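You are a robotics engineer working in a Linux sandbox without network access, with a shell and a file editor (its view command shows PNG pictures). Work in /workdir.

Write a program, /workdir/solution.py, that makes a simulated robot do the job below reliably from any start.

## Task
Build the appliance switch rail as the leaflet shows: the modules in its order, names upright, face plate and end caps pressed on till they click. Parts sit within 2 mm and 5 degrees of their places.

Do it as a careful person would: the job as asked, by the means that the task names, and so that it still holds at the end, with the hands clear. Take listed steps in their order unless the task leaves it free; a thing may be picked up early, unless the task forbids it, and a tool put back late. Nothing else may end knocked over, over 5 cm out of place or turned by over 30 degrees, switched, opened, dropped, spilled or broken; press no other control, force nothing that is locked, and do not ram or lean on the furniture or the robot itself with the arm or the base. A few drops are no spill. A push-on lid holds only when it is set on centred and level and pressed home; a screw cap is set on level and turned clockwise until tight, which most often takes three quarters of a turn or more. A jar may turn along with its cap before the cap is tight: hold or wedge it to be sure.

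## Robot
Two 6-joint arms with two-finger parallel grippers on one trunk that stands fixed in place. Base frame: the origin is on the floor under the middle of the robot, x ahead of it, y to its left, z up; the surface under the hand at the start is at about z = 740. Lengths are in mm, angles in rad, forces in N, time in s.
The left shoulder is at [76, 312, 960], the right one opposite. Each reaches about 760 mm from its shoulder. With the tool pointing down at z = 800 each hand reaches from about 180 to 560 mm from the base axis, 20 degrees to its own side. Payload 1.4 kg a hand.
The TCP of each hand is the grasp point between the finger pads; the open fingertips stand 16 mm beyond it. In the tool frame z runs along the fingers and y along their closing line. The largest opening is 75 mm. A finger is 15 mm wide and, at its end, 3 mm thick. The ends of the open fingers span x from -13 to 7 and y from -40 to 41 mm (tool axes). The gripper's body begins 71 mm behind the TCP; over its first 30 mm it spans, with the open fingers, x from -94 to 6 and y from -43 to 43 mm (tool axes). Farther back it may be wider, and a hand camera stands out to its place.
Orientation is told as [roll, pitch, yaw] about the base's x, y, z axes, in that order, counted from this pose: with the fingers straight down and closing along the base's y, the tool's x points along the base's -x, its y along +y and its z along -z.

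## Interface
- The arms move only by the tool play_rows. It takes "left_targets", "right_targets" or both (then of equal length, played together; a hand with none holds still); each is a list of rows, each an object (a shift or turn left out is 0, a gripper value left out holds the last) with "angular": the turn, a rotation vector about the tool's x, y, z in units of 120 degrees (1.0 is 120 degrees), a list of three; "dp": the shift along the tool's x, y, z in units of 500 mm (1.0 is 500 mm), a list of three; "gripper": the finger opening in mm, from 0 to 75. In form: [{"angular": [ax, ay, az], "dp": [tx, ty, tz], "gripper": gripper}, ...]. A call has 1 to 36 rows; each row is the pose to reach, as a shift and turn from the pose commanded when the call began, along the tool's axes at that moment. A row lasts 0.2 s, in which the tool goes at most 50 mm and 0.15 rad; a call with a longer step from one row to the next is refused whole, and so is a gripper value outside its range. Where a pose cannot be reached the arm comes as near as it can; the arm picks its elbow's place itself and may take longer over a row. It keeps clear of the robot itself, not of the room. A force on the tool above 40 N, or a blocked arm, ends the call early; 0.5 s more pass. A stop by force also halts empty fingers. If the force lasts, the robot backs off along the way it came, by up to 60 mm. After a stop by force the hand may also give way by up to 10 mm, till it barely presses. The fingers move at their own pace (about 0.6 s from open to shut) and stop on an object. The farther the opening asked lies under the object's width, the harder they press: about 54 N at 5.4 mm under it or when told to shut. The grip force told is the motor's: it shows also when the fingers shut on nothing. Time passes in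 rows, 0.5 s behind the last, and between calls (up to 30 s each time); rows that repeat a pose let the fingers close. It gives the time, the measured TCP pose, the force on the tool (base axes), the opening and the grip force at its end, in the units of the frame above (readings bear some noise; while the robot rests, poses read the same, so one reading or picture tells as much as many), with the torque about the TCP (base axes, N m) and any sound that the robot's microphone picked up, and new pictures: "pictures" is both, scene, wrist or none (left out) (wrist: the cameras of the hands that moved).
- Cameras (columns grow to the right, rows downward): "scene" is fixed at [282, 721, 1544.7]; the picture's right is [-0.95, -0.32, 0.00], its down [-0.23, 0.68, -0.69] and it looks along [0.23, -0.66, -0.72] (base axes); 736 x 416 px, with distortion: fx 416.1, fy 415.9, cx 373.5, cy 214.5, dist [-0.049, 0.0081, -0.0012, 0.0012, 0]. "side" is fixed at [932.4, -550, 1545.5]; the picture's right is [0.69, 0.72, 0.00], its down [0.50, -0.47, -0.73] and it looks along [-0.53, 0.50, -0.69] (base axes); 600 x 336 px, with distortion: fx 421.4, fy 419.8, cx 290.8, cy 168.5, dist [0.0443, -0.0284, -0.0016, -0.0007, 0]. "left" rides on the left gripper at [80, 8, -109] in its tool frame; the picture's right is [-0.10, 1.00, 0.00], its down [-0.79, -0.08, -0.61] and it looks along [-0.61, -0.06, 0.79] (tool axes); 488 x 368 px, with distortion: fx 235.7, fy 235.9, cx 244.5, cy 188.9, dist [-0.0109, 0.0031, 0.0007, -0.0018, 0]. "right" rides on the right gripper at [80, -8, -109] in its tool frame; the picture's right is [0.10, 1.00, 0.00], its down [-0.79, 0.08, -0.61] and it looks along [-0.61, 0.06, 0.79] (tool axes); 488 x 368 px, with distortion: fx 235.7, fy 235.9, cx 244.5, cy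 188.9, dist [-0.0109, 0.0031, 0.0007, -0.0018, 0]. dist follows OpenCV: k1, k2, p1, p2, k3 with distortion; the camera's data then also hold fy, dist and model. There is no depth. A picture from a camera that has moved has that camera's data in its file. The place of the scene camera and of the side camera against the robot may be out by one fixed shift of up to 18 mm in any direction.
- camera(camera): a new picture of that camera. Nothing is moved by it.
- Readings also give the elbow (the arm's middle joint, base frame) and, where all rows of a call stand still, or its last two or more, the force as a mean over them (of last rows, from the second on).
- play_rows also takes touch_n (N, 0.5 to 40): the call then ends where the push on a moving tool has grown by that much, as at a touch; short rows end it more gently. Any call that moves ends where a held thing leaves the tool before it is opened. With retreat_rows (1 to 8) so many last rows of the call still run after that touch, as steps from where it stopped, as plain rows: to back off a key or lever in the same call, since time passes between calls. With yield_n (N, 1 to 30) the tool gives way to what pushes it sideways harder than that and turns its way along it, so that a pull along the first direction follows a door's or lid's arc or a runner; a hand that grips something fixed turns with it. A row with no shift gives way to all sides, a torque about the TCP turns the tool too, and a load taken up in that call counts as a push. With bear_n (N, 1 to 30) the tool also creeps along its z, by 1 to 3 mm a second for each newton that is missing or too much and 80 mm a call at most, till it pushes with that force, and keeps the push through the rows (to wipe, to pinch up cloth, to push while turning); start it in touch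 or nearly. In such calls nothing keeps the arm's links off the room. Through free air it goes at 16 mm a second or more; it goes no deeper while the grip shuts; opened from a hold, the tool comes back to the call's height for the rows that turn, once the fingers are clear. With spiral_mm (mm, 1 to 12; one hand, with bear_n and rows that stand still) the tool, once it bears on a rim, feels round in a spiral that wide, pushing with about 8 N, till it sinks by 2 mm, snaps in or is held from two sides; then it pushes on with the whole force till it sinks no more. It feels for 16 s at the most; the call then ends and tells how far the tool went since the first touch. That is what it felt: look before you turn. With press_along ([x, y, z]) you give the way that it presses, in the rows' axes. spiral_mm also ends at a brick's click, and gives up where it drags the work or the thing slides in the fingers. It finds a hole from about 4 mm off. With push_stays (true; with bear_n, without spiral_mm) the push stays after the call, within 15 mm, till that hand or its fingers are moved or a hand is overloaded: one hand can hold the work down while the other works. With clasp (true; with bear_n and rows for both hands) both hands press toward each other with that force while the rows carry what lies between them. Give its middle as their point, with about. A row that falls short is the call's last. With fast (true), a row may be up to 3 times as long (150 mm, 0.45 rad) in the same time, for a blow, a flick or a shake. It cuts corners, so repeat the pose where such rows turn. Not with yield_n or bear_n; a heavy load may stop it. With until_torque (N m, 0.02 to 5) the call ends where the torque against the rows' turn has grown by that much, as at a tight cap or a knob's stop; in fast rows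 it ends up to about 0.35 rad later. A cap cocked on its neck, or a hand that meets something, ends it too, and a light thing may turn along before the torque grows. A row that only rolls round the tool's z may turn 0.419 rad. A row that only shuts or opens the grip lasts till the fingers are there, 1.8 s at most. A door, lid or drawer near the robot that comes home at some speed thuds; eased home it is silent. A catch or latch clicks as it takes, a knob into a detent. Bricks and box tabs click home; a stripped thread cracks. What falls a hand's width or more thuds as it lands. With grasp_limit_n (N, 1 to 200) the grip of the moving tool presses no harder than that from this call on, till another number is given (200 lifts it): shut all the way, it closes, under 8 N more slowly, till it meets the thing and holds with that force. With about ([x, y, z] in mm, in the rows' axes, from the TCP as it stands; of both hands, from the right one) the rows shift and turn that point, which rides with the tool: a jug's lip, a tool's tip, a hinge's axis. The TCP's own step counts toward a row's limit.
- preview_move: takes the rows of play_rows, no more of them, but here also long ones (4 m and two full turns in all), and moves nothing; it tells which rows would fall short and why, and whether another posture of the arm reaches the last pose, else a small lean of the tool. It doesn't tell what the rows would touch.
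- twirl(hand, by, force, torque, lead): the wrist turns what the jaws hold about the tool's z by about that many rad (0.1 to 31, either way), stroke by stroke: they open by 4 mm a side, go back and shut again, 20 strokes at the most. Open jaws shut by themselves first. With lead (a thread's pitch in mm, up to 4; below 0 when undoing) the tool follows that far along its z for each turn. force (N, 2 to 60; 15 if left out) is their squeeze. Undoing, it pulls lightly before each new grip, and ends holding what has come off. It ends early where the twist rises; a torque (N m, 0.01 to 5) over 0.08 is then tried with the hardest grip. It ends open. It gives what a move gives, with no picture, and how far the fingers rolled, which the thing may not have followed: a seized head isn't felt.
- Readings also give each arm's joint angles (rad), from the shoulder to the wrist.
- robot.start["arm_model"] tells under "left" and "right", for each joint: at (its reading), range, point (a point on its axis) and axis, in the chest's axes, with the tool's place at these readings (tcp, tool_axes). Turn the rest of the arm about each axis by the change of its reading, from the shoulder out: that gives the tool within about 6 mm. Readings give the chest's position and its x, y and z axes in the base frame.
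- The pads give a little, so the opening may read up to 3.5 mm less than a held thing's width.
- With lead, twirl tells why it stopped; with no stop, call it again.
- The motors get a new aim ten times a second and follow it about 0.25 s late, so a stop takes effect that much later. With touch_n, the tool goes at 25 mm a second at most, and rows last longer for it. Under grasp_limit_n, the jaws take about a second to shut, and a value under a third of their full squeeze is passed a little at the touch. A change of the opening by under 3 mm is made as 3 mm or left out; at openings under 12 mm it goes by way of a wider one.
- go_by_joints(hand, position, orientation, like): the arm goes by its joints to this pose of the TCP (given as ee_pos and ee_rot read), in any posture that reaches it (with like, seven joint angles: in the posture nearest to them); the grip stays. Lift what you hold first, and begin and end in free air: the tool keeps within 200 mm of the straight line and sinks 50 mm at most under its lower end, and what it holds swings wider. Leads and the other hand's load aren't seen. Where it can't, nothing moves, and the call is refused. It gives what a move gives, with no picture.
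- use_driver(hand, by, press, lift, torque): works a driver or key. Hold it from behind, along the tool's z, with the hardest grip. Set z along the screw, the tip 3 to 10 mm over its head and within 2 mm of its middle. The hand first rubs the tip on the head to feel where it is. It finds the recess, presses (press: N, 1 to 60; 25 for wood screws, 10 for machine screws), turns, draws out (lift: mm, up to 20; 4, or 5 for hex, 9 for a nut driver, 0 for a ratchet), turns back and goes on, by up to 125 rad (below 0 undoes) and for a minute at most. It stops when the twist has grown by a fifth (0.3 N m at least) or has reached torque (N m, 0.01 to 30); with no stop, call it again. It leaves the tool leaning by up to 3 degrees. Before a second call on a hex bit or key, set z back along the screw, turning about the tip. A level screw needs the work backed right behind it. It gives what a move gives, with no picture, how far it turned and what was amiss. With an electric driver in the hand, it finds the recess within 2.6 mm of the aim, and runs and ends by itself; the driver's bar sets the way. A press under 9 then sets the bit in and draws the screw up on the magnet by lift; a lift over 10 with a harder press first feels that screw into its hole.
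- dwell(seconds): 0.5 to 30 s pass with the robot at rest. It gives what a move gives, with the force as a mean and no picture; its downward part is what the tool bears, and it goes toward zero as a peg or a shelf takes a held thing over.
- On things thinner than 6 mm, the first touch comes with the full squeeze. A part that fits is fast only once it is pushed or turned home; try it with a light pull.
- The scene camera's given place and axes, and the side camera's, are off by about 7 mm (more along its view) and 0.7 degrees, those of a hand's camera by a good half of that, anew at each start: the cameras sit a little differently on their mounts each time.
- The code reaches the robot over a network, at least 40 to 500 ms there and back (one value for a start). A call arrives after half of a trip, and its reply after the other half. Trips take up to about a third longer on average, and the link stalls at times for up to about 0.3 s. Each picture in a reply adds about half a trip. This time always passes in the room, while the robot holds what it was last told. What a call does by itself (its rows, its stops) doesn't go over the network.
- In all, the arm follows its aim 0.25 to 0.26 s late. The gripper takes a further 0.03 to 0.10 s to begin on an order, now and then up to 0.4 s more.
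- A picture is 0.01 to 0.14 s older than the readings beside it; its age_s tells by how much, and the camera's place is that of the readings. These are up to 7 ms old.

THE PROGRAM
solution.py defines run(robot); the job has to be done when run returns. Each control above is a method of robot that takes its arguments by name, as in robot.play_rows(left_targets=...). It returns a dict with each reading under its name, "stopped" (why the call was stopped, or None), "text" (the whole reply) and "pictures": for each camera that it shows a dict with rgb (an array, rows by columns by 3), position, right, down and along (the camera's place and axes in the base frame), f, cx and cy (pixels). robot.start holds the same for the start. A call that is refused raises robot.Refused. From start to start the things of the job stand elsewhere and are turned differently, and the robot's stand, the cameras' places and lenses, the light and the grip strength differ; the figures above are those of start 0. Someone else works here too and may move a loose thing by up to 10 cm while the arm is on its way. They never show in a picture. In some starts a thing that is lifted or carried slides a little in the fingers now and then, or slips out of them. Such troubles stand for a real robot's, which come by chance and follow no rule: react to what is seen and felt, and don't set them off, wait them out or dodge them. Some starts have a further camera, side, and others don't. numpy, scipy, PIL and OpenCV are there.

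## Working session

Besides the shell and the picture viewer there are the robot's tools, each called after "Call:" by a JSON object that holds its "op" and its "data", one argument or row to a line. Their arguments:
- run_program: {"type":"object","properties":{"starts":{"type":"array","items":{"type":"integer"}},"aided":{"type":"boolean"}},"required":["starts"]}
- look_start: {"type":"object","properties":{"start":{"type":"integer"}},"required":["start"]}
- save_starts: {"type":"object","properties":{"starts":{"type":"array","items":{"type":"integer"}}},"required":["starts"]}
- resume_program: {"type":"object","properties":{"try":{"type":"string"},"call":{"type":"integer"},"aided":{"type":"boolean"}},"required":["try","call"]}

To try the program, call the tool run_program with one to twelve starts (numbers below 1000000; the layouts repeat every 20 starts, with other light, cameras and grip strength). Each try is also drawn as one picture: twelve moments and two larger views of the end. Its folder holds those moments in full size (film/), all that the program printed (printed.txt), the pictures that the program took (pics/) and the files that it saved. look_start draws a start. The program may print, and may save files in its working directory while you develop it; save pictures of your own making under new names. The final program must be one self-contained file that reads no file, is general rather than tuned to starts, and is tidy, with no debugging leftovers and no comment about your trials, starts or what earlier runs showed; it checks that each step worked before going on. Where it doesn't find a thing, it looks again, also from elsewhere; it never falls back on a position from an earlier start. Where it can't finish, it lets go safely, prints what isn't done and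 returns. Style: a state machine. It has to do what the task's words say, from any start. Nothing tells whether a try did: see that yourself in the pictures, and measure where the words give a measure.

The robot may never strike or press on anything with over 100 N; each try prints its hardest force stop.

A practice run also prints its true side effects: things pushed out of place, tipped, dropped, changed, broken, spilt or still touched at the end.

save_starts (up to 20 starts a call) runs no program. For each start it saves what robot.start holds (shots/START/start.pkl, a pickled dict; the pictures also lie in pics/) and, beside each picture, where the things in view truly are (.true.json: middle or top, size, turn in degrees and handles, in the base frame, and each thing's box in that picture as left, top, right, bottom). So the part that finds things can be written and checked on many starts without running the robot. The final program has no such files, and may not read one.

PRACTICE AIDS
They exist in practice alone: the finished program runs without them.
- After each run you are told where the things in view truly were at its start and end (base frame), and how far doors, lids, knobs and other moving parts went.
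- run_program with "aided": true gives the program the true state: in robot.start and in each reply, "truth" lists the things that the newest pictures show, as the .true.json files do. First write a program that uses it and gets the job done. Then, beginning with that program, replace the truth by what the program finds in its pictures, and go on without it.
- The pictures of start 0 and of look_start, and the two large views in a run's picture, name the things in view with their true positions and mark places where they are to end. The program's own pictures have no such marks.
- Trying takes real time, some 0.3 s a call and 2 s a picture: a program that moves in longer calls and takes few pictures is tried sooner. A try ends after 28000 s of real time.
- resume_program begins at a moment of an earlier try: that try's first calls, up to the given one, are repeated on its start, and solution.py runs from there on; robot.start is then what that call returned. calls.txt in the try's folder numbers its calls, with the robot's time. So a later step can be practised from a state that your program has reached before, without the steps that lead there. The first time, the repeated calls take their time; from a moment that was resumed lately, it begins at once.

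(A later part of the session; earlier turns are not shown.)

Call:
{"op": "run_program", "data": {
  "starts": [6040,6041,6042,6043,6044,6045,6046,6047,6048,6049,6050,6051]
}}

```text
start 6040: the program ran to its end; ended at 550 s after 300 calls; force stops 0; side effects: none; picture: runs/057_start6040/film.png
truly, at the start (base frame, mm): module grid middle [571.0, 45.0, 768.0], turned -90.0 degrees; red hob module middle [493.0, -225.0, 774.0], turned -90.0 degrees; white fuse module middle [493.0, 250.0, 774.0], turned -90.0 degrees; blue fridge module middle [568.0, 415.0, 774.0], turned -90.0 degrees; white fuse module middle [493.0, 380.0, 774.0], turned -90.0 degrees; yellow hood module middle [493.0, 315.0, 774.0], turned -90.0 degrees; white fuse module middle [568.0, -325.0, 774.0], turned -90.0 degrees; green washer module middle [493.0, -160.0, 774.0], turned -90.0 degrees; white fuse module middle [493.0, -290.0, 774.0], turned -90.0 degrees; face plate middle [656.0, 45.0, 767.0], turned -90.0 degrees; end cap middle [493.0, 445.0, 766.0], turned -90.0 degrees; end cap middle [493.0, -355.0, 766.0], turned -90.0 degrees; aluminium trough middle [484.0, 56.0, 769.0], turned -90.0 degrees; switch kit board middle [568.0, 45.0, 751.0], turned -90.0 degrees
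truly, at the end (base frame, mm): module grid middle [483.0, 45.0, 786.0], turned -90.0 degrees; red hob module middle [483.0, 143.0, 788.0], turned -89.0 degrees; white fuse module middle [483.0, 59.0, 788.0], turned -90.0 degrees; blue fridge module middle [483.0, 87.0, 788.0], turned -90.0 degrees; white fuse module middle [483.0, 115.0, 788.0], turned -90.0 degrees; yellow hood module middle [483.0, 31.0, 788.0], turned -90.0 degrees; white fuse module middle [483.0, -53.0, 788.0], turned -90.0 degrees; green washer module middle [483.0, -25.0, 788.0], turned -90.0 degrees; white fuse module middle [483.0, 3.0, 788.0], turned -90.0 degrees; face plate middle [394.0, 123.0, 747.0], turned -89.0 degrees; end cap middle [493.0, 445.0, 766.0], turned -90.0 degrees; end cap middle [493.0, -355.0, 766.0], turned -90.0 degrees; aluminium trough middle [483.0, 56.0, 769.0], turned -90.0 degrees; switch kit board middle [568.0, 45.0, 751.0], turned -90.0 degrees
truly, parts that move: laser bracket slides from 0 (shut) to 160 (open) mm: -0 at the start, -0 to -0 on the way, -0 at the end; laser pole crank turns from 0 (shut) to 2880 (open) degrees: -0 at the start, -0 to -0 on the way, -0 at the end
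Setback: the left arm was stopped: stopped in row 10 (left hand): the held thing left the tool; the commanded pose is now the measured one
Giving up: can't find: face plate
Not done: face plate, end cap, end cap

start 6041: the program ran to its end; ended at 596 s after 334 calls; force stops 0; side effects: none; picture: runs/057_start6041/film.png
truly, at the start (base frame, mm): module grid middle [571.0, 45.0, 768.0], turned -90.0 degrees; red hob module middle [493.0, -225.0, 774.0], turned -90.0 degrees; white fuse module middle [493.0, 250.0, 774.0], turned -90.0 degrees; blue fridge module middle [568.0, 415.0, 774.0], turned -90.0 degrees; white fuse module middle [493.0, 380.0, 774.0], turned -90.0 degrees; yellow hood module middle [493.0, 315.0, 774.0], turned -90.0 degrees; white fuse module middle [568.0, -325.0, 774.0], turned -90.0 degrees; green washer module middle [493.0, -160.0, 774.0], turned -90.0 degrees; white fuse module middle [493.0, -290.0, 774.0], turned -90.0 degrees; face plate middle [656.0, 45.0, 767.0], turned -90.0 degrees; end cap middle [493.0, 445.0, 766.0], turned -90.0 degrees; end cap middle [493.0, -355.0, 766.0], turned -90.0 degrees; aluminium trough middle [484.0, 56.0, 769.0], turned -90.0 degrees; switch kit board middle [568.0, 45.0, 751.0], turned -90.0 degrees
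truly, at the end (base frame, mm): module grid middle [484.0, 45.0, 786.0], turned -90.0 degrees; red hob module middle [483.0, 144.0, 788.0], turned -90.0 degrees; white fuse module middle [484.0, 59.0, 788.0], turned -90.0 degrees; blue fridge module middle [483.0, 88.0, 788.0], turned -90.0 degrees; white fuse module middle [483.0, 116.0, 788.0], turned -90.0 degrees; yellow hood module middle [484.0, 32.0, 788.0], turned -90.0 degrees; white fuse module middle [484.0, -52.0, 788.0], turned -90.0 degrees; green washer module middle [484.0, -24.0, 788.0], turned -90.0 degrees; white fuse module middle [484.0, 4.0, 788.0], turned -90.0 degrees; face plate middle [484.0, 46.0, 793.0], turned -90.0 degrees; end cap middle [483.0, 184.0, 790.0], turned -89.0 degrees; end cap middle [484.0, -92.0, 790.0], turned -90.0 degrees; aluminium trough middle [484.0, 56.0, 769.0], turned -90.0 degrees; switch kit board middle [568.0, 45.0, 751.0], turned -90.0 degrees
truly, parts that move: laser bracket slides from 0 (shut) to 160 (open) mm: -0 at the start, -0 to -0 on the way, -0 at the end; laser pole crank turns from 0 (shut) to 2880 (open) degrees: -0 at the start, -0 to -0 on the way, -0 at the end
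Setback: the left hand doesn't get into place with the blue module
The rail is built.

start 6042: the program ran to its end; ended at 584 s after 326 calls; force stops 0; side effects: none; picture: runs/057_start6042/film.png
truly, at the start (base frame, mm): module grid middle [571.0, 45.0, 768.0], turned -90.0 degrees; red hob module middle [493.0, -225.0, 774.0], turned -90.0 degrees; white fuse module middle [493.0, 250.0, 774.0], turned -90.0 degrees; blue fridge module middle [568.0, 415.0, 774.0], turned -90.0 degrees; white fuse module middle [493.0, 380.0, 774.0], turned -90.0 degrees; yellow hood module middle [493.0, 315.0, 774.0], turned -90.0 degrees; white fuse module middle [568.0, -325.0, 774.0], turned -90.0 degrees; green washer module middle [493.0, -160.0, 774.0], turned -90.0 degrees; white fuse module middle [493.0, -290.0, 774.0], turned -90.0 degrees; face plate middle [656.0, 45.0, 767.0], turned -90.0 degrees; end cap middle [493.0, 445.0, 766.0], turned -90.0 degrees; end cap middle [493.0, -355.0, 766.0], turned -90.0 degrees; aluminium trough middle [484.0, 56.0, 769.0], turned -90.0 degrees; switch kit board middle [568.0, 45.0, 751.0], turned -90.0 degrees
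truly, at the end (base frame, mm): module grid middle [483.0, 44.0, 786.0], turned -90.0 degrees; red hob module middle [483.0, 142.0, 788.0], turned -90.0 degrees; white fuse module middle [483.0, 114.0, 788.0], turned -90.0 degrees; blue fridge module middle [483.0, 86.0, 788.0], turned -90.0 degrees; white fuse module middle [483.0, 58.0, 788.0], turned -90.0 degrees; yellow hood module middle [483.0, 30.0, 788.0], turned -90.0 degrees; white fuse module middle [483.0, -54.0, 788.0], turned -90.0 degrees; green washer module middle [483.0, -26.0, 788.0], turned -90.0 degrees; white fuse module middle [483.0, 2.0, 788.0], turned -90.0 degrees; face plate middle [483.0, 44.0, 793.0], turned -90.0 degrees; end cap middle [483.0, 182.0, 790.0], turned -90.0 degrees; end cap middle [483.0, -94.0, 790.0], turned -91.0 degrees; aluminium trough middle [483.0, 55.0, 769.0], turned -90.0 degrees; switch kit board middle [568.0, 45.0, 751.0], turned -90.0 degrees
truly, parts that move: laser bracket slides from 0 (shut) to 160 (open) mm: -0 at the start, -0 to -0 on the way, -0 at the end; laser pole crank turns from 0 (shut) to 2880 (open) degrees: -0 at the start, -0 to -0 on the way, -0 at the end
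Setback: the end cap didn't go in
Setback: the end cap didn't go in
Setback: the end cap didn't go in
The rail is built.

start 6043: the program ran to its end; ended at 496 s after 304 calls; force stops 0; side effects: none; picture: runs/057_start6043/film.png
truly, at the start (base frame, mm): module grid middle [571.0, 45.0, 768.0], turned -90.0 degrees; red hob module middle [493.0, -225.0, 774.0], turned -90.0 degrees; white fuse module middle [493.0, 250.0, 774.0], turned -90.0 degrees; blue fridge module middle [568.0, 415.0, 774.0], turned -90.0 degrees; white fuse module middle [493.0, 380.0, 774.0], turned -90.0 degrees; yellow hood module middle [493.0, 315.0, 774.0], turned -90.0 degrees; white fuse module middle [568.0, -325.0, 774.0], turned -90.0 degrees; green washer module middle [493.0, -160.0, 774.0], turned -90.0 degrees; white fuse module middle [493.0, -290.0, 774.0], turned -90.0 degrees; face plate middle [656.0, 45.0, 767.0], turned -90.0 degrees; end cap middle [493.0, 445.0, 766.0], turned -90.0 degrees; end cap middle [493.0, -355.0, 766.0], turned -90.0 degrees; aluminium trough middle [484.0, 56.0, 769.0], turned -90.0 degrees; switch kit board middle [568.0, 45.0, 751.0], turned -90.0 degrees
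truly, at the end (base frame, mm): module grid middle [484.0, 45.0, 786.0], turned -90.0 degrees; red hob module middle [484.0, 144.0, 788.0], turned -90.0 degrees; white fuse module middle [484.0, 60.0, 788.0], turned -90.0 degrees; blue fridge module middle [484.0, 88.0, 788.0], turned -90.0 degrees; white fuse module middle [484.0, 116.0, 788.0], turned -90.0 degrees; yellow hood module middle [484.0, 32.0, 788.0], turned -90.0 degrees; white fuse module middle [484.0, -52.0, 788.0], turned -90.0 degrees; green washer module middle [484.0, -24.0, 788.0], turned -90.0 degrees; white fuse module middle [484.0, 4.0, 788.0], turned -90.0 degrees; face plate middle [484.0, 46.0, 793.0], turned -90.0 degrees; end cap middle [484.0, 184.0, 790.0], turned -90.0 degrees; end cap middle [484.0, -92.0, 790.0], turned -91.0 degrees; aluminium trough middle [484.0, 56.0, 769.0], turned -90.0 degrees; switch kit board middle [568.0, 45.0, 751.0], turned -90.0 degrees
truly, parts that move: laser bracket slides from 0 (shut) to 160 (open) mm: -0 at the start, -0 to -0 on the way, -0 at the end; laser pole crank turns from 0 (shut) to 2880 (open) degrees: -0 at the start, -0 to -0 on the way, -0 at the end
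The rail is built.

start 6044: the program ran to its end; ended at 506 s after 299 calls; force stops 0; side effects: none; picture: runs/057_start6044/film.png
truly, at the start (base frame, mm): module grid middle [571.0, 45.0, 768.0], turned -90.0 degrees; red hob module middle [493.0, -225.0, 774.0], turned -90.0 degrees; white fuse module middle [493.0, 250.0, 774.0], turned -90.0 degrees; blue fridge module middle [568.0, 415.0, 774.0], turned -90.0 degrees; white fuse module middle [493.0, 380.0, 774.0], turned -90.0 degrees; yellow hood module middle [493.0, 315.0, 774.0], turned -90.0 degrees; white fuse module middle [568.0, -325.0, 774.0], turned -90.0 degrees; green washer module middle [493.0, -160.0, 774.0], turned -90.0 degrees; white fuse module middle [493.0, -290.0, 774.0], turned -90.0 degrees; face plate middle [656.0, 45.0, 767.0], turned -90.0 degrees; end cap middle [493.0, 445.0, 766.0], turned -90.0 degrees; end cap middle [493.0, -355.0, 766.0], turned -90.0 degrees; aluminium trough middle [484.0, 56.0, 769.0], turned -90.0 degrees; switch kit board middle [568.0, 45.0, 751.0], turned -90.0 degrees
truly, at the end (base frame, mm): module grid middle [484.0, 45.0, 786.0], turned -90.0 degrees; red hob module middle [483.0, 144.0, 788.0], turned -90.0 degrees; white fuse module middle [483.0, 60.0, 788.0], turned -90.0 degrees; blue fridge module middle [483.0, 88.0, 788.0], turned -90.0 degrees; white fuse module middle [483.0, 116.0, 788.0], turned -90.0 degrees; yellow hood module middle [484.0, 32.0, 788.0], turned -90.0 degrees; white fuse module middle [484.0, -52.0, 788.0], turned -90.0 degrees; green washer module middle [484.0, -24.0, 788.0], turned -90.0 degrees; white fuse module middle [484.0, 4.0, 788.0], turned -90.0 degrees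; face plate middle [484.0, 45.0, 793.0], turned -90.0 degrees; end cap middle [483.0, 183.0, 790.0], turned -91.0 degrees; end cap middle [484.0, -93.0, 791.0], turned -90.0 degrees; aluminium trough middle [484.0, 56.0, 769.0], turned -90.0 degrees; switch kit board middle [568.0, 45.0, 751.0], turned -90.0 degrees
truly, parts that move: laser bracket slides from 0 (shut) to 160 (open) mm: -0 at the start, -0 to -0 on the way, -0 at the end; laser pole crank turns from 0 (shut) to 2880 (open) degrees: -0 at the start, -0 to -0 on the way, -0 at the end
The rail is built.

start 6045: the program ran to its end; ended at 506 s after 300 calls; force stops 0; side effects: none; picture: runs/057_start6045/film.png
truly, at the start (base frame, mm): module grid middle [571.0, 45.0, 768.0], turned -90.0 degrees; red hob module middle [493.0, -225.0, 774.0], turned -90.0 degrees; white fuse module middle [493.0, 250.0, 774.0], turned -90.0 degrees; blue fridge module middle [568.0, 415.0, 774.0], turned -90.0 degrees; white fuse module middle [493.0, 380.0, 774.0], turned -90.0 degrees; yellow hood module middle [493.0, 315.0, 774.0], turned -90.0 degrees; white fuse module middle [568.0, -325.0, 774.0], turned -90.0 degrees; green washer module middle [493.0, -160.0, 774.0], turned -90.0 degrees; white fuse module middle [493.0, -290.0, 774.0], turned -90.0 degrees; face plate middle [656.0, 45.0, 767.0], turned -90.0 degrees; end cap middle [493.0, 445.0, 766.0], turned -90.0 degrees; end cap middle [493.0, -355.0, 766.0], turned -90.0 degrees
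truly, at the end (base frame, mm): module grid middle [484.0, 45.0, 786.0], turned -90.0 degrees; red hob module middle [484.0, 143.0, 788.0], turned -90.0 degrees; white fuse module middle [484.0, 115.0, 788.0], turned -90.0 degrees; blue fridge module middle [484.0, 87.0, 788.0], turned -90.0 degrees; white fuse module middle [484.0, 59.0, 788.0], turned -90.0 degrees; yellow hood module middle [484.0, 31.0, 788.0], turned -90.0 degrees; white fuse module middle [484.0, -53.0, 788.0], turned -90.0 degrees; green washer module middle [484.0, -25.0, 788.0], turned -90.0 degrees; white fuse module middle [484.0, 3.0, 788.0], turned -90.0 degrees; face plate middle [484.0, 45.0, 793.0], turned -90.0 degrees; end cap middle [484.0, 183.0, 790.0], turned -90.0 degrees; end cap middle [484.0, -93.0, 790.0], turned -91.0 degrees; aluminium trough middle [484.0, 56.0, 769.0], turned -90.0 degrees; switch kit board middle [568.0, 45.0, 751.0], turned -90.0 degrees
truly, parts that move: laser bracket slides from 0 (shut) to 160 (open) mm: -0 at the start, -0 to -0 on the way, -0 at the end; laser pole crank turns from 0 (shut) to 2880 (open) degrees: -0 at the start, -0 to -0 on the way, -0 at the end
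The rail is built.

start 6046: the program ran to its end; ended at 512 s after 328 calls; force stops 0; side effects: none; picture: runs/057_start6046/film.png
truly, at the start (base frame, mm): module grid middle [571.0, 45.0, 768.0], turned -90.0 degrees; red hob module middle [493.0, -225.0, 774.0], turned -90.0 degrees; white fuse module middle [493.0, 250.0, 774.0], turned -90.0 degrees; blue fridge module middle [568.0, 415.0, 774.0], turned -90.0 degrees; white fuse module middle [493.0, 380.0, 774.0], turned -90.0 degrees; yellow hood module middle [493.0, 315.0, 774.0], turned -90.0 degrees; white fuse module middle [568.0, -325.0, 774.0], turned -90.0 degrees; green washer module middle [493.0, -160.0, 774.0], turned -90.0 degrees; white fuse module middle [493.0, -290.0, 774.0], turned -90.0 degrees; face plate middle [656.0, 45.0, 767.0], turned -90.0 degrees; end cap middle [493.0, 445.0, 766.0], turned -90.0 degrees; end cap middle [493.0, -355.0, 766.0], turned -90.0 degrees; aluminium trough middle [484.0, 56.0, 769.0], turned -90.0 degrees; switch kit board middle [568.0, 45.0, 751.0], turned -90.0 degrees
truly, at the end (base frame, mm): module grid middle [484.0, 44.0, 786.0], turned -90.0 degrees; red hob module middle [484.0, 142.0, 788.0], turned -90.0 degrees; white fuse module middle [484.0, 59.0, 788.0], turned -90.0 degrees; blue fridge module middle [484.0, 87.0, 788.0], turned -90.0 degrees; white fuse module middle [484.0, 114.0, 788.0], turned -90.0 degrees; yellow hood module middle [484.0, 31.0, 788.0], turned -90.0 degrees; white fuse module middle [484.0, -54.0, 788.0], turned -90.0 degrees; green washer module middle [484.0, -25.0, 788.0], turned -90.0 degrees; white fuse module middle [484.0, 3.0, 788.0], turned -90.0 degrees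; face plate middle [484.0, 45.0, 793.0], turned -90.0 degrees; end cap middle [484.0, 183.0, 790.0], turned -90.0 degrees; end cap middle [484.0, -93.0, 790.0], turned -91.0 degrees; aluminium trough middle [484.0, 55.0, 769.0], turned -90.0 degrees; switch kit board middle [568.0, 45.0, 751.0], turned -90.0 degrees
truly, parts that move: laser bracket slides from 0 (shut) to 160 (open) mm: -0 at the start, -0 to -0 on the way, -0 at the end; laser pole crank turns from 0 (shut) to 2880 (open) degrees: -0 at the start, -0 to -0 on the way, -0 at the end
Setback: the left hand doesn't get into place with the face plate
The rail is built.

start 6047: the program ran to its end; ended at 594 s after 307 calls; force stops 0; side effects: none; picture: runs/057_start6047/film.png
truly, at the start (base frame, mm): module grid middle [571.0, 45.0, 768.0], turned -90.0 degrees; red hob module middle [493.0, -225.0, 774.0], turned -90.0 degrees; white fuse module middle [493.0, 250.0, 774.0], turned -90.0 degrees; blue fridge module middle [568.0, 415.0, 774.0], turned -90.0 degrees; white fuse module middle [493.0, 380.0, 774.0], turned -90.0 degrees; yellow hood module middle [493.0, 315.0, 774.0], turned -90.0 degrees; white fuse module middle [568.0, -325.0, 774.0], turned -90.0 degrees; green washer module middle [493.0, -160.0, 774.0], turned -90.0 degrees; white fuse module middle [493.0, -290.0, 774.0], turned -90.0 degrees; face plate middle [656.0, 45.0, 767.0], turned -90.0 degrees; end cap middle [493.0, 445.0, 766.0], turned -90.0 degrees; end cap middle [493.0, -355.0, 766.0], turned -90.0 degrees; aluminium trough middle [484.0, 56.0, 769.0], turned -90.0 degrees; switch kit board middle [568.0, 45.0, 751.0], turned -90.0 degrees
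truly, at the end (base frame, mm): module grid middle [483.0, 45.0, 786.0], turned -90.0 degrees; red hob module middle [483.0, 143.0, 788.0], turned -90.0 degrees; white fuse module middle [483.0, 59.0, 788.0], turned -90.0 degrees; blue fridge module middle [483.0, 87.0, 788.0], turned -90.0 degrees; white fuse module middle [483.0, 115.0, 788.0], turned -90.0 degrees; yellow hood module middle [483.0, 31.0, 788.0], turned -90.0 degrees; white fuse module middle [483.0, -53.0, 788.0], turned -90.0 degrees; green washer module middle [483.0, -25.0, 788.0], turned -90.0 degrees; white fuse module middle [483.0, 3.0, 788.0], turned -90.0 degrees; face plate middle [483.0, 45.0, 793.0], turned -90.0 degrees; end cap middle [483.0, 183.0, 791.0], turned -89.0 degrees; end cap middle [483.0, -93.0, 790.0], turned -90.0 degrees; aluminium trough middle [483.0, 55.0, 769.0], turned -90.0 degrees; switch kit board middle [568.0, 45.0, 751.0], turned -90.0 degrees
truly, parts that move: laser bracket slides from 0 (shut) to 160 (open) mm: -0 at the start, -0 to -0 on the way, -0 at the end; laser pole crank turns from 0 (shut) to 2880 (open) degrees: -0 at the start, -0 to -0 on the way, -0 at the end
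The rail is built.

start 6048: the program ran to its end; ended at 547 s after 301 calls; force stops 0; side effects: none; picture: runs/057_start6048/film.png
truly, at the start (base frame, mm): module grid middle [571.0, 45.0, 768.0], turned -90.0 degrees; red hob module middle [493.0, -225.0, 774.0], turned -90.0 degrees; white fuse module middle [493.0, 250.0, 774.0], turned -90.0 degrees; blue fridge module middle [568.0, 415.0, 774.0], turned -90.0 degrees; white fuse module middle [493.0, 380.0, 774.0], turned -90.0 degrees; yellow hood module middle [493.0, 315.0, 774.0], turned -90.0 degrees; white fuse module middle [568.0, -325.0, 774.0], turned -90.0 degrees; green washer module middle [493.0, -160.0, 774.0], turned -90.0 degrees; white fuse module middle [493.0, -290.0, 774.0], turned -90.0 degrees; face plate middle [656.0, 45.0, 767.0], turned -90.0 degrees; end cap middle [493.0, 445.0, 766.0], turned -90.0 degrees; end cap middle [493.0, -355.0, 766.0], turned -90.0 degrees; aluminium trough middle [484.0, 56.0, 769.0], turned -90.0 degrees; switch kit board middle [568.0, 45.0, 751.0], turned -90.0 degrees
truly, at the end (base frame, mm): module grid middle [484.0, 45.0, 786.0], turned -90.0 degrees; red hob module middle [484.0, 143.0, 788.0], turned -90.0 degrees; white fuse module middle [484.0, 59.0, 788.0], turned -90.0 degrees; blue fridge module middle [484.0, 87.0, 788.0], turned -90.0 degrees; white fuse module middle [484.0, 115.0, 788.0], turned -90.0 degrees; yellow hood module middle [484.0, 31.0, 788.0], turned -90.0 degrees; white fuse module middle [484.0, -53.0, 788.0], turned -90.0 degrees; green washer module middle [484.0, -25.0, 788.0], turned -90.0 degrees; white fuse module middle [484.0, 3.0, 788.0], turned -90.0 degrees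; face plate middle [484.0, 45.0, 793.0], turned -90.0 degrees; end cap middle [484.0, 183.0, 790.0], turned -90.0 degrees; end cap middle [484.0, -93.0, 790.0], turned -90.0 degrees; aluminium trough middle [484.0, 56.0, 769.0], turned -90.0 degrees; switch kit board middle [568.0, 45.0, 751.0], turned -90.0 degrees
truly, parts that move: laser bracket slides from 0 (shut) to 160 (open) mm: -0 at the start, -0 to -0 on the way, -0 at the end; laser pole crank turns from 0 (shut) to 2880 (open) degrees: -0 at the start, -0 to -0 on the way, -0 at the end
Setback: the left arm was stopped: stopped in row 5 (left hand): the held thing left the tool; the commanded pose is now the measured one
The rail is built.

start 6049: the program ran to its end; ended at 521 s after 310 calls; force stops 0; side effects: none; picture: runs/057_start6049/film.png
truly, at the start (base frame, mm): module grid middle [571.0, 45.0, 768.0], turned -90.0 degrees; red hob module middle [493.0, -225.0, 774.0], turned -90.0 degrees; white fuse module middle [493.0, 250.0, 774.0], turned -90.0 degrees; blue fridge module middle [568.0, 415.0, 774.0], turned -90.0 degrees; white fuse module middle [493.0, 380.0, 774.0], turned -90.0 degrees; yellow hood module middle [493.0, 315.0, 774.0], turned -90.0 degrees; white fuse module middle [568.0, -325.0, 774.0], turned -90.0 degrees; green washer module middle [493.0, -160.0, 774.0], turned -90.0 degrees; white fuse module middle [493.0, -290.0, 774.0], turned -90.0 degrees; face plate middle [656.0, 45.0, 767.0], turned -90.0 degrees; end cap middle [493.0, 445.0, 766.0], turned -90.0 degrees; end cap middle [493.0, -355.0, 766.0], turned -90.0 degrees; aluminium trough middle [484.0, 56.0, 769.0], turned -90.0 degrees; switch kit board middle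 [568.0, 45.0, 751.0], turned -90.0 degrees
truly, at the end (base frame, mm): module grid middle [484.0, 45.0, 786.0], turned -90.0 degrees; red hob module middle [484.0, 143.0, 788.0], turned -90.0 degrees; white fuse module middle [484.0, 59.0, 788.0], turned -90.0 degrees; blue fridge module middle [484.0, 87.0, 788.0], turned -90.0 degrees; white fuse module middle [484.0, 115.0, 788.0], turned -90.0 degrees; yellow hood module middle [484.0, 31.0, 788.0], turned -90.0 degrees; white fuse module middle [484.0, -53.0, 788.0], turned -90.0 degrees; green washer module middle [484.0, -25.0, 788.0], turned -90.0 degrees; white fuse module middle [484.0, 3.0, 788.0], turned -90.0 degrees; face plate middle [484.0, 45.0, 793.0], turned -90.0 degrees; end cap middle [484.0, 183.0, 790.0], turned -90.0 degrees; end cap middle [484.0, -93.0, 790.0], turned -91.0 degrees; aluminium trough middle [484.0, 56.0, 769.0], turned -90.0 degrees; switch kit board middle [568.0, 45.0, 751.0], turned -90.0 degrees
truly, parts that move: laser bracket slides from 0 (shut) to 160 (open) mm: -0 at the start, -0 to -0 on the way, -0 at the end; laser pole crank turns from 0 (shut) to 2880 (open) degrees: -0 at the start, -0 to -0 on the way, -0 at the end
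Setback: the blue module isn't where it was
The rail is built.

start 6050: the program ran to its end; ended at 581 s after 308 calls; force stops 0; side effects: none; picture: runs/057_start6050/film.png
truly, at the start (base frame, mm): module grid middle [571.0, 45.0, 768.0], turned -90.0 degrees; red hob module middle [493.0, -225.0, 774.0], turned -90.0 degrees; white fuse module middle [493.0, 250.0, 774.0], turned -90.0 degrees; blue fridge module middle [568.0, 415.0, 774.0], turned -90.0 degrees; white fuse module middle [493.0, 380.0, 774.0], turned -90.0 degrees; yellow hood module middle [493.0, 315.0, 774.0], turned -90.0 degrees; white fuse module middle [568.0, -325.0, 774.0], turned -90.0 degrees; green washer module middle [493.0, -160.0, 774.0], turned -90.0 degrees; white fuse module middle [493.0, -290.0, 774.0], turned -90.0 degrees; face plate middle [656.0, 45.0, 767.0], turned -90.0 degrees; end cap middle [493.0, 445.0, 766.0], turned -90.0 degrees; end cap middle [493.0, -355.0, 766.0], turned -90.0 degrees; aluminium trough middle [484.0, 56.0, 769.0], turned -90.0 degrees; switch kit board middle [568.0, 45.0, 751.0], turned -90.0 degrees
truly, at the end (base frame, mm): module grid middle [484.0, 45.0, 786.0], turned -90.0 degrees; red hob module middle [484.0, 143.0, 788.0], turned -90.0 degrees; white fuse module middle [484.0, 59.0, 788.0], turned -90.0 degrees; blue fridge module middle [484.0, 87.0, 788.0], turned -90.0 degrees; white fuse module middle [484.0, 115.0, 788.0], turned -90.0 degrees; yellow hood module middle [484.0, 31.0, 788.0], turned -90.0 degrees; white fuse module middle [484.0, -53.0, 788.0], turned -90.0 degrees; green washer module middle [484.0, -25.0, 788.0], turned -90.0 degrees; white fuse module middle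 [484.0, 3.0, 788.0], turned -90.0 degrees; face plate middle [484.0, 45.0, 793.0], turned -90.0 degrees; end cap middle [484.0, 183.0, 790.0], turned -90.0 degrees; end cap middle [484.0, -93.0, 790.0], turned -90.0 degrees; aluminium trough middle [484.0, 55.0, 769.0], turned -90.0 degrees; switch kit board middle [568.0, 45.0, 751.0], turned -90.0 degrees
truly, parts that move: laser bracket slides from 0 (shut) to 160 (open) mm: -0 at the start, -0 to -0 on the way, -0 at the end; laser pole crank turns from 0 (shut) to 2880 (open) degrees: -0 at the start, -0 to -0 on the way, -0 at the end
Setback: the blue module isn't where it was
The rail is built.

start 6051: the program ran to its end; ended at 644 s after 296 calls; force stops 0; side effects: none; picture: runs/057_start6051/film.png
truly, at the start (base frame, mm): module grid middle [571.0, 45.0, 768.0], turned -90.0 degrees; red hob module middle [493.0, -225.0, 774.0], turned -90.0 degrees; white fuse module middle [493.0, 250.0, 774.0], turned -90.0 degrees; blue fridge module middle [568.0, 415.0, 774.0], turned -90.0 degrees; white fuse module middle [493.0, 380.0, 774.0], turned -90.0 degrees; yellow hood module middle [493.0, 315.0, 774.0], turned -90.0 degrees; white fuse module middle [568.0, -325.0, 774.0], turned -90.0 degrees; green washer module middle [493.0, -160.0, 774.0], turned -90.0 degrees; white fuse module middle [493.0, -290.0, 774.0], turned -90.0 degrees; face plate middle [656.0, 45.0, 767.0], turned -90.0 degrees; end cap middle [493.0, 445.0, 766.0], turned -90.0 degrees; end cap middle [493.0, -355.0, 766.0], turned -90.0 degrees; aluminium trough middle [484.0, 56.0, 769.0], turned -90.0 degrees; switch kit board middle [568.0, 45.0, 751.0], turned -90.0 degrees
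truly, at the end (base frame, mm): module grid middle [484.0, 45.0, 786.0], turned -90.0 degrees; red hob module middle [484.0, 142.0, 788.0], turned -90.0 degrees; white fuse module middle [484.0, 59.0, 788.0], turned -90.0 degrees; blue fridge module middle [484.0, 87.0, 788.0], turned -90.0 degrees; white fuse module middle [484.0, 115.0, 788.0], turned -90.0 degrees; yellow hood module middle [484.0, 30.0, 788.0], turned -90.0 degrees; white fuse module middle [484.0, -53.0, 788.0], turned -90.0 degrees; green washer module middle [484.0, -25.0, 788.0], turned -90.0 degrees; white fuse module middle [484.0, 2.0, 788.0], turned -90.0 degrees; face plate middle [484.0, 45.0, 793.0], turned -90.0 degrees; end cap middle [484.0, 183.0, 790.0], turned -90.0 degrees; end cap middle [484.0, -93.0, 790.0], turned -90.0 degrees; aluminium trough middle [484.0, 55.0, 769.0], turned -90.0 degrees; switch kit board middle [568.0, 45.0, 751.0], turned -90.0 degrees
truly, parts that move: laser bracket slides from 0 (shut) to 160 (open) mm: -0 at the start, -0 to -0 on the way, -0 at the end; laser pole crank turns from 0 (shut) to 2880 (open) degrees: -0 at the start, -0 to -0 on the way, -0 at the end
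The rail is built.
```

View /workdir/runs/057_start6040/film.png

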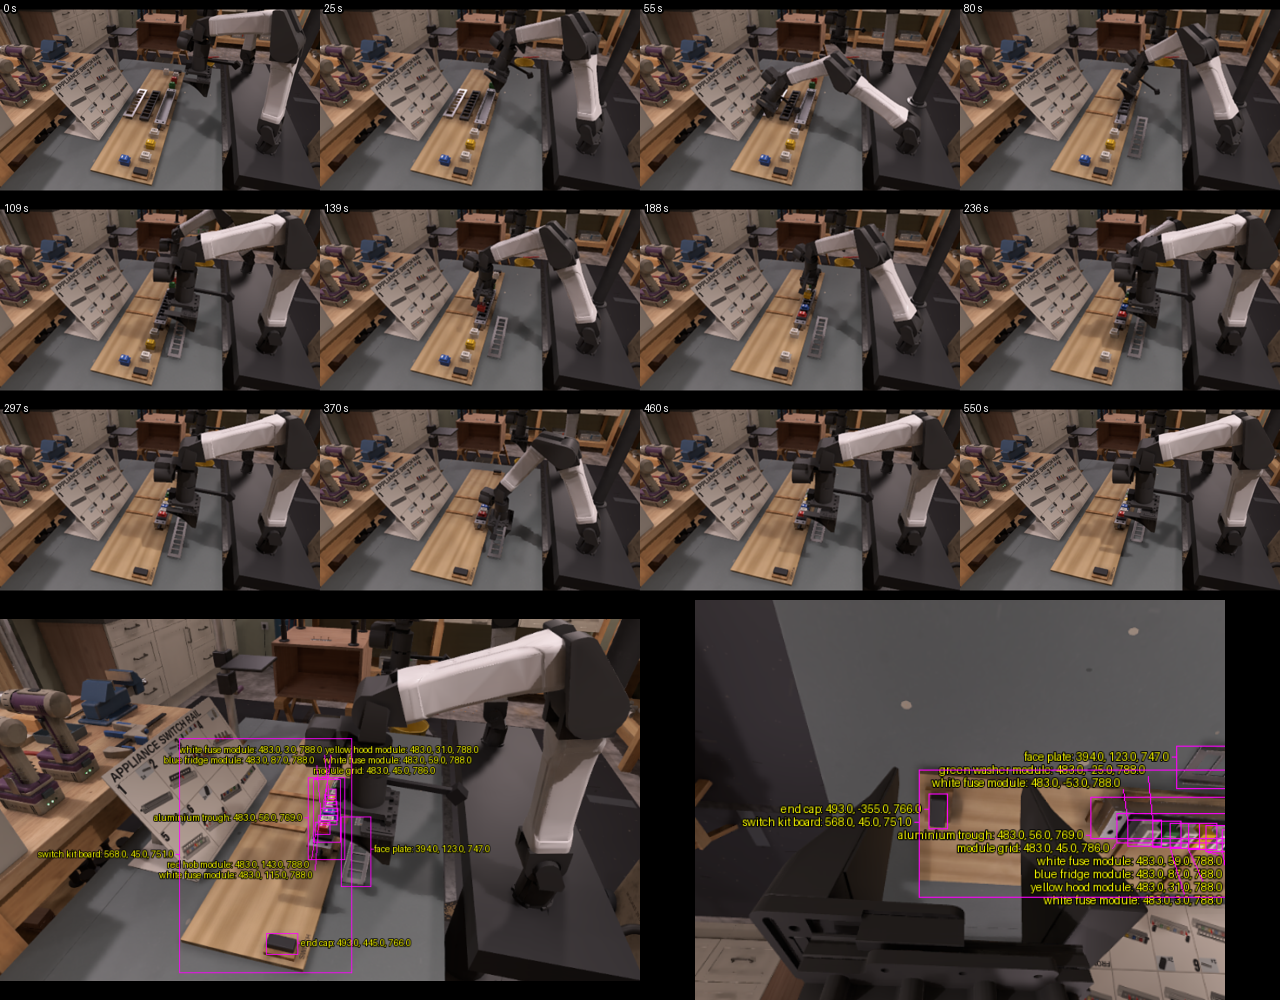

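```bash
cd /workdir; ls runs/057_start6040/pics | grep png | tail -32 | tr '\n' ' '; sed -n '235,262p' runs/057_start6040/calls.txt | tr '\n' ';'
```

```text
242_right.png 245_right.png 247_right.png 250_right.png 253_right.png 256_left.png 258_left.png 260_left.png 268_left.png 270_left.png 274_right.png 277_left.png 279_left.png 283_right.png 287_left.png 290_right.png 293_left.png 296_right.png 300_left.png 303_right.png 306_left.png 310_right.png 313_left.png 316_right.png 319_left.png 322_right.png 326_left.png 329_right.png 332_left.png 335_right.png 338_left.png 342_right.png 235 391.0 s play_rows;236 391.0 s camera;237 396.5 s play_rows;238 399.3 s play_rows;239 399.4 s camera;240 404.4 s play_rows;241 404.5 s camera;242 408.7 s play_rows;243 413.0 s play_rows;244 413.1 s camera;245 435.3 s play_rows;246 437.6 s play_rows;247 437.7 s camera;248 441.4 s play_rows;249 443.8 s play_rows;250 443.9 s camera;251 447.8 s play_rows;252 450.0 s play_rows;253 450.0 s camera;254 453.3 s play_rows;255 456.1 s play_rows;256 456.2 s camera;257 460.0 s play_rows;258 463.2 s play_rows;259 463.2 s camera;260 467.5 s play_rows;261 471.1 s play_rows;262 471.2 s camera;
```

```bash
cd /workdir; python - <<'E'
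import cv2,numpy as np
fs=['268_left','270_left','274_right','277_left','279_left','283_right']
ims=[cv2.rotate(cv2.imread(f'runs/057_start6040/pics/{f}.png'),cv2.ROTATE_180) for f in fs]
ims=[cv2.resize((255*(i/255.)**.7).astype(np.uint8),None,fx=1.5,fy=1.5,interpolation=cv2.INTER_CUBIC)[140:] for i in ims]
cv2.imwrite('tmp/m.jpg',np.vstack([np.hstack(ims[i:i+2]) for i in range(0,6,2)]))
E
cat runs/057_start6040/pics/268_left.json | head -c 900; grep -n "class Replay" -A32 devlib.py; grep -n "def dev_run" -A30 devlib.py
```

```text
{"position": [324.8, 82.5, 969.3], "right": [0.0933, 0.9951, 0.0345], "down": [0.6296, -0.0858, 0.7722], "along": [0.7712, -0.0504, -0.6346], "f": 235.7, "cx": 244.5, "cy": 188.9, "fy": 235.9, "dist": [-0.0109, 0.0031, 0.0007, -0.0018, 0], "model": "radial", "age_s": 0.033}68:class Replay:
69-    """plays back the replies of a run, whatever is asked"""
70-    class Refused(Exception):pass
71-    def __init__(s,run):
72-        import glob,json
73-        s.log=replies(run);s.n=0;s.last=None
74-        s.start=pickle.load(open('/workdir/runs/%s/start.pkl'%run if os.path.exists('/workdir/runs/%s/start.pkl'%run) else '/workdir/shots/%s/start.pkl'%run.split('start')[1],'rb'))
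75-        s.pics=[f for f in sorted(glob.glob(f'/workdir/runs/{run}/pics/*.png'),key=lambda f:int(f.split('/')[-1].split('_')[0])) if '/000_' not in f]
76-    def __getattr__(s,k):
77-        if k.startswith('_'): raise AttributeError(k)
78-        def g(**kw):
79-            import json
80-            n,name,kw0,r=s.log[s.n];s.n+=1;assert name==k,(name,k,n)
81-            if k=='camera':
82-                f=s.pics.pop(0);d=json.load(open(f[:-3]+'json'));d['rgb']=cv2.imread(f)[...,::-1].copy();r=dict(r,pictures={kw['camera']:d})
83-            return r
84-        return g
85-
86-class DevJob(Job):
87-    first='find_board'
88-    def find_board(s):
89-        return Job.find_board(s) if s.first=='find_board' else getattr(s,s.first)
90-def _wrap(name):
91-    f=getattr(Job,name)
92-    def g(s):
93-        rb=s.robot;t=time.process_time()
94-        if name=='choose' and rb.n:
95-            keep=[a.reply for a in s.arms];s.robot=None;s.resume=None
96-            for a in s.arms:a.robot=a.reply=None
97-            tr,s.trouble=s.trouble,None
98-            pickle.dump((rb.n,s),open(f'ck{rb.n:03d}.pkl','wb'));s.robot=rb;s.trouble=tr;s.resume=s.choose
99-            for a,k in zip(s.arms,keep):a.robot=rb;a.reply=k
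100-        print(f'## {name} call {rb.n} t={rb.last.get("time_s")}', s.steps[0].name if s.steps else '')
110:def dev_run(robot,ck=None):
111-    if ck:
112-        n,job=pickle.load(open('/workdir/runs/'+ck,'rb'));robot=Spy(robot,n);job.robot=robot;job.first='choose'
113-        for a in job.arms:a.robot=robot;a.reply=robot.start;a.clicks=getattr(a,'clicks',0)
114-    else:job=DevJob(Spy(robot))
115-    job.run()
116-_check=Job.check
117-def check(s):
118-    step,part=s.steps[0],s.plan.part
119-    print('   after',tw(inverse(s.seat(step))@part.T),part.seen,round(float(part.match),2));return _check(s)
120-DevJob.check=check
121-_inspect=DevJob.inspect
122-def inspect(s):
123-    r=_inspect(s)
124-    print('   final',' '.join(f'{p.name[:3]}:{p.seen}/{p.match:.2f}' for p in s.fitted))
125-    return r
126-DevJob.inspect=inspect
127-
128-# ---- event record for offline re-filtering
129-EV=dict(list=None,quiet=0,file=None)
130-def ev(*e):
131-    if EV['quiet']:return
132-    if EV['list'] is not None:EV['list'].append(e)
133-    elif os.getcwd()!='/workdir':
134-        with open('events.pkl','ab') as fh:pickle.dump(e,fh)
135-def armstate(a):return a.side,a.q.copy(),a.slack.copy(),a.load.copy(),a.opening
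136-def pid(p):
137-    if not hasattr(p,'uid'):p.uid=int(time.time()*1e6)%10**12+id(p)%997
138-    return p.uid
139-_l2=Arm.look
140-def look(self,*a,**k):
```

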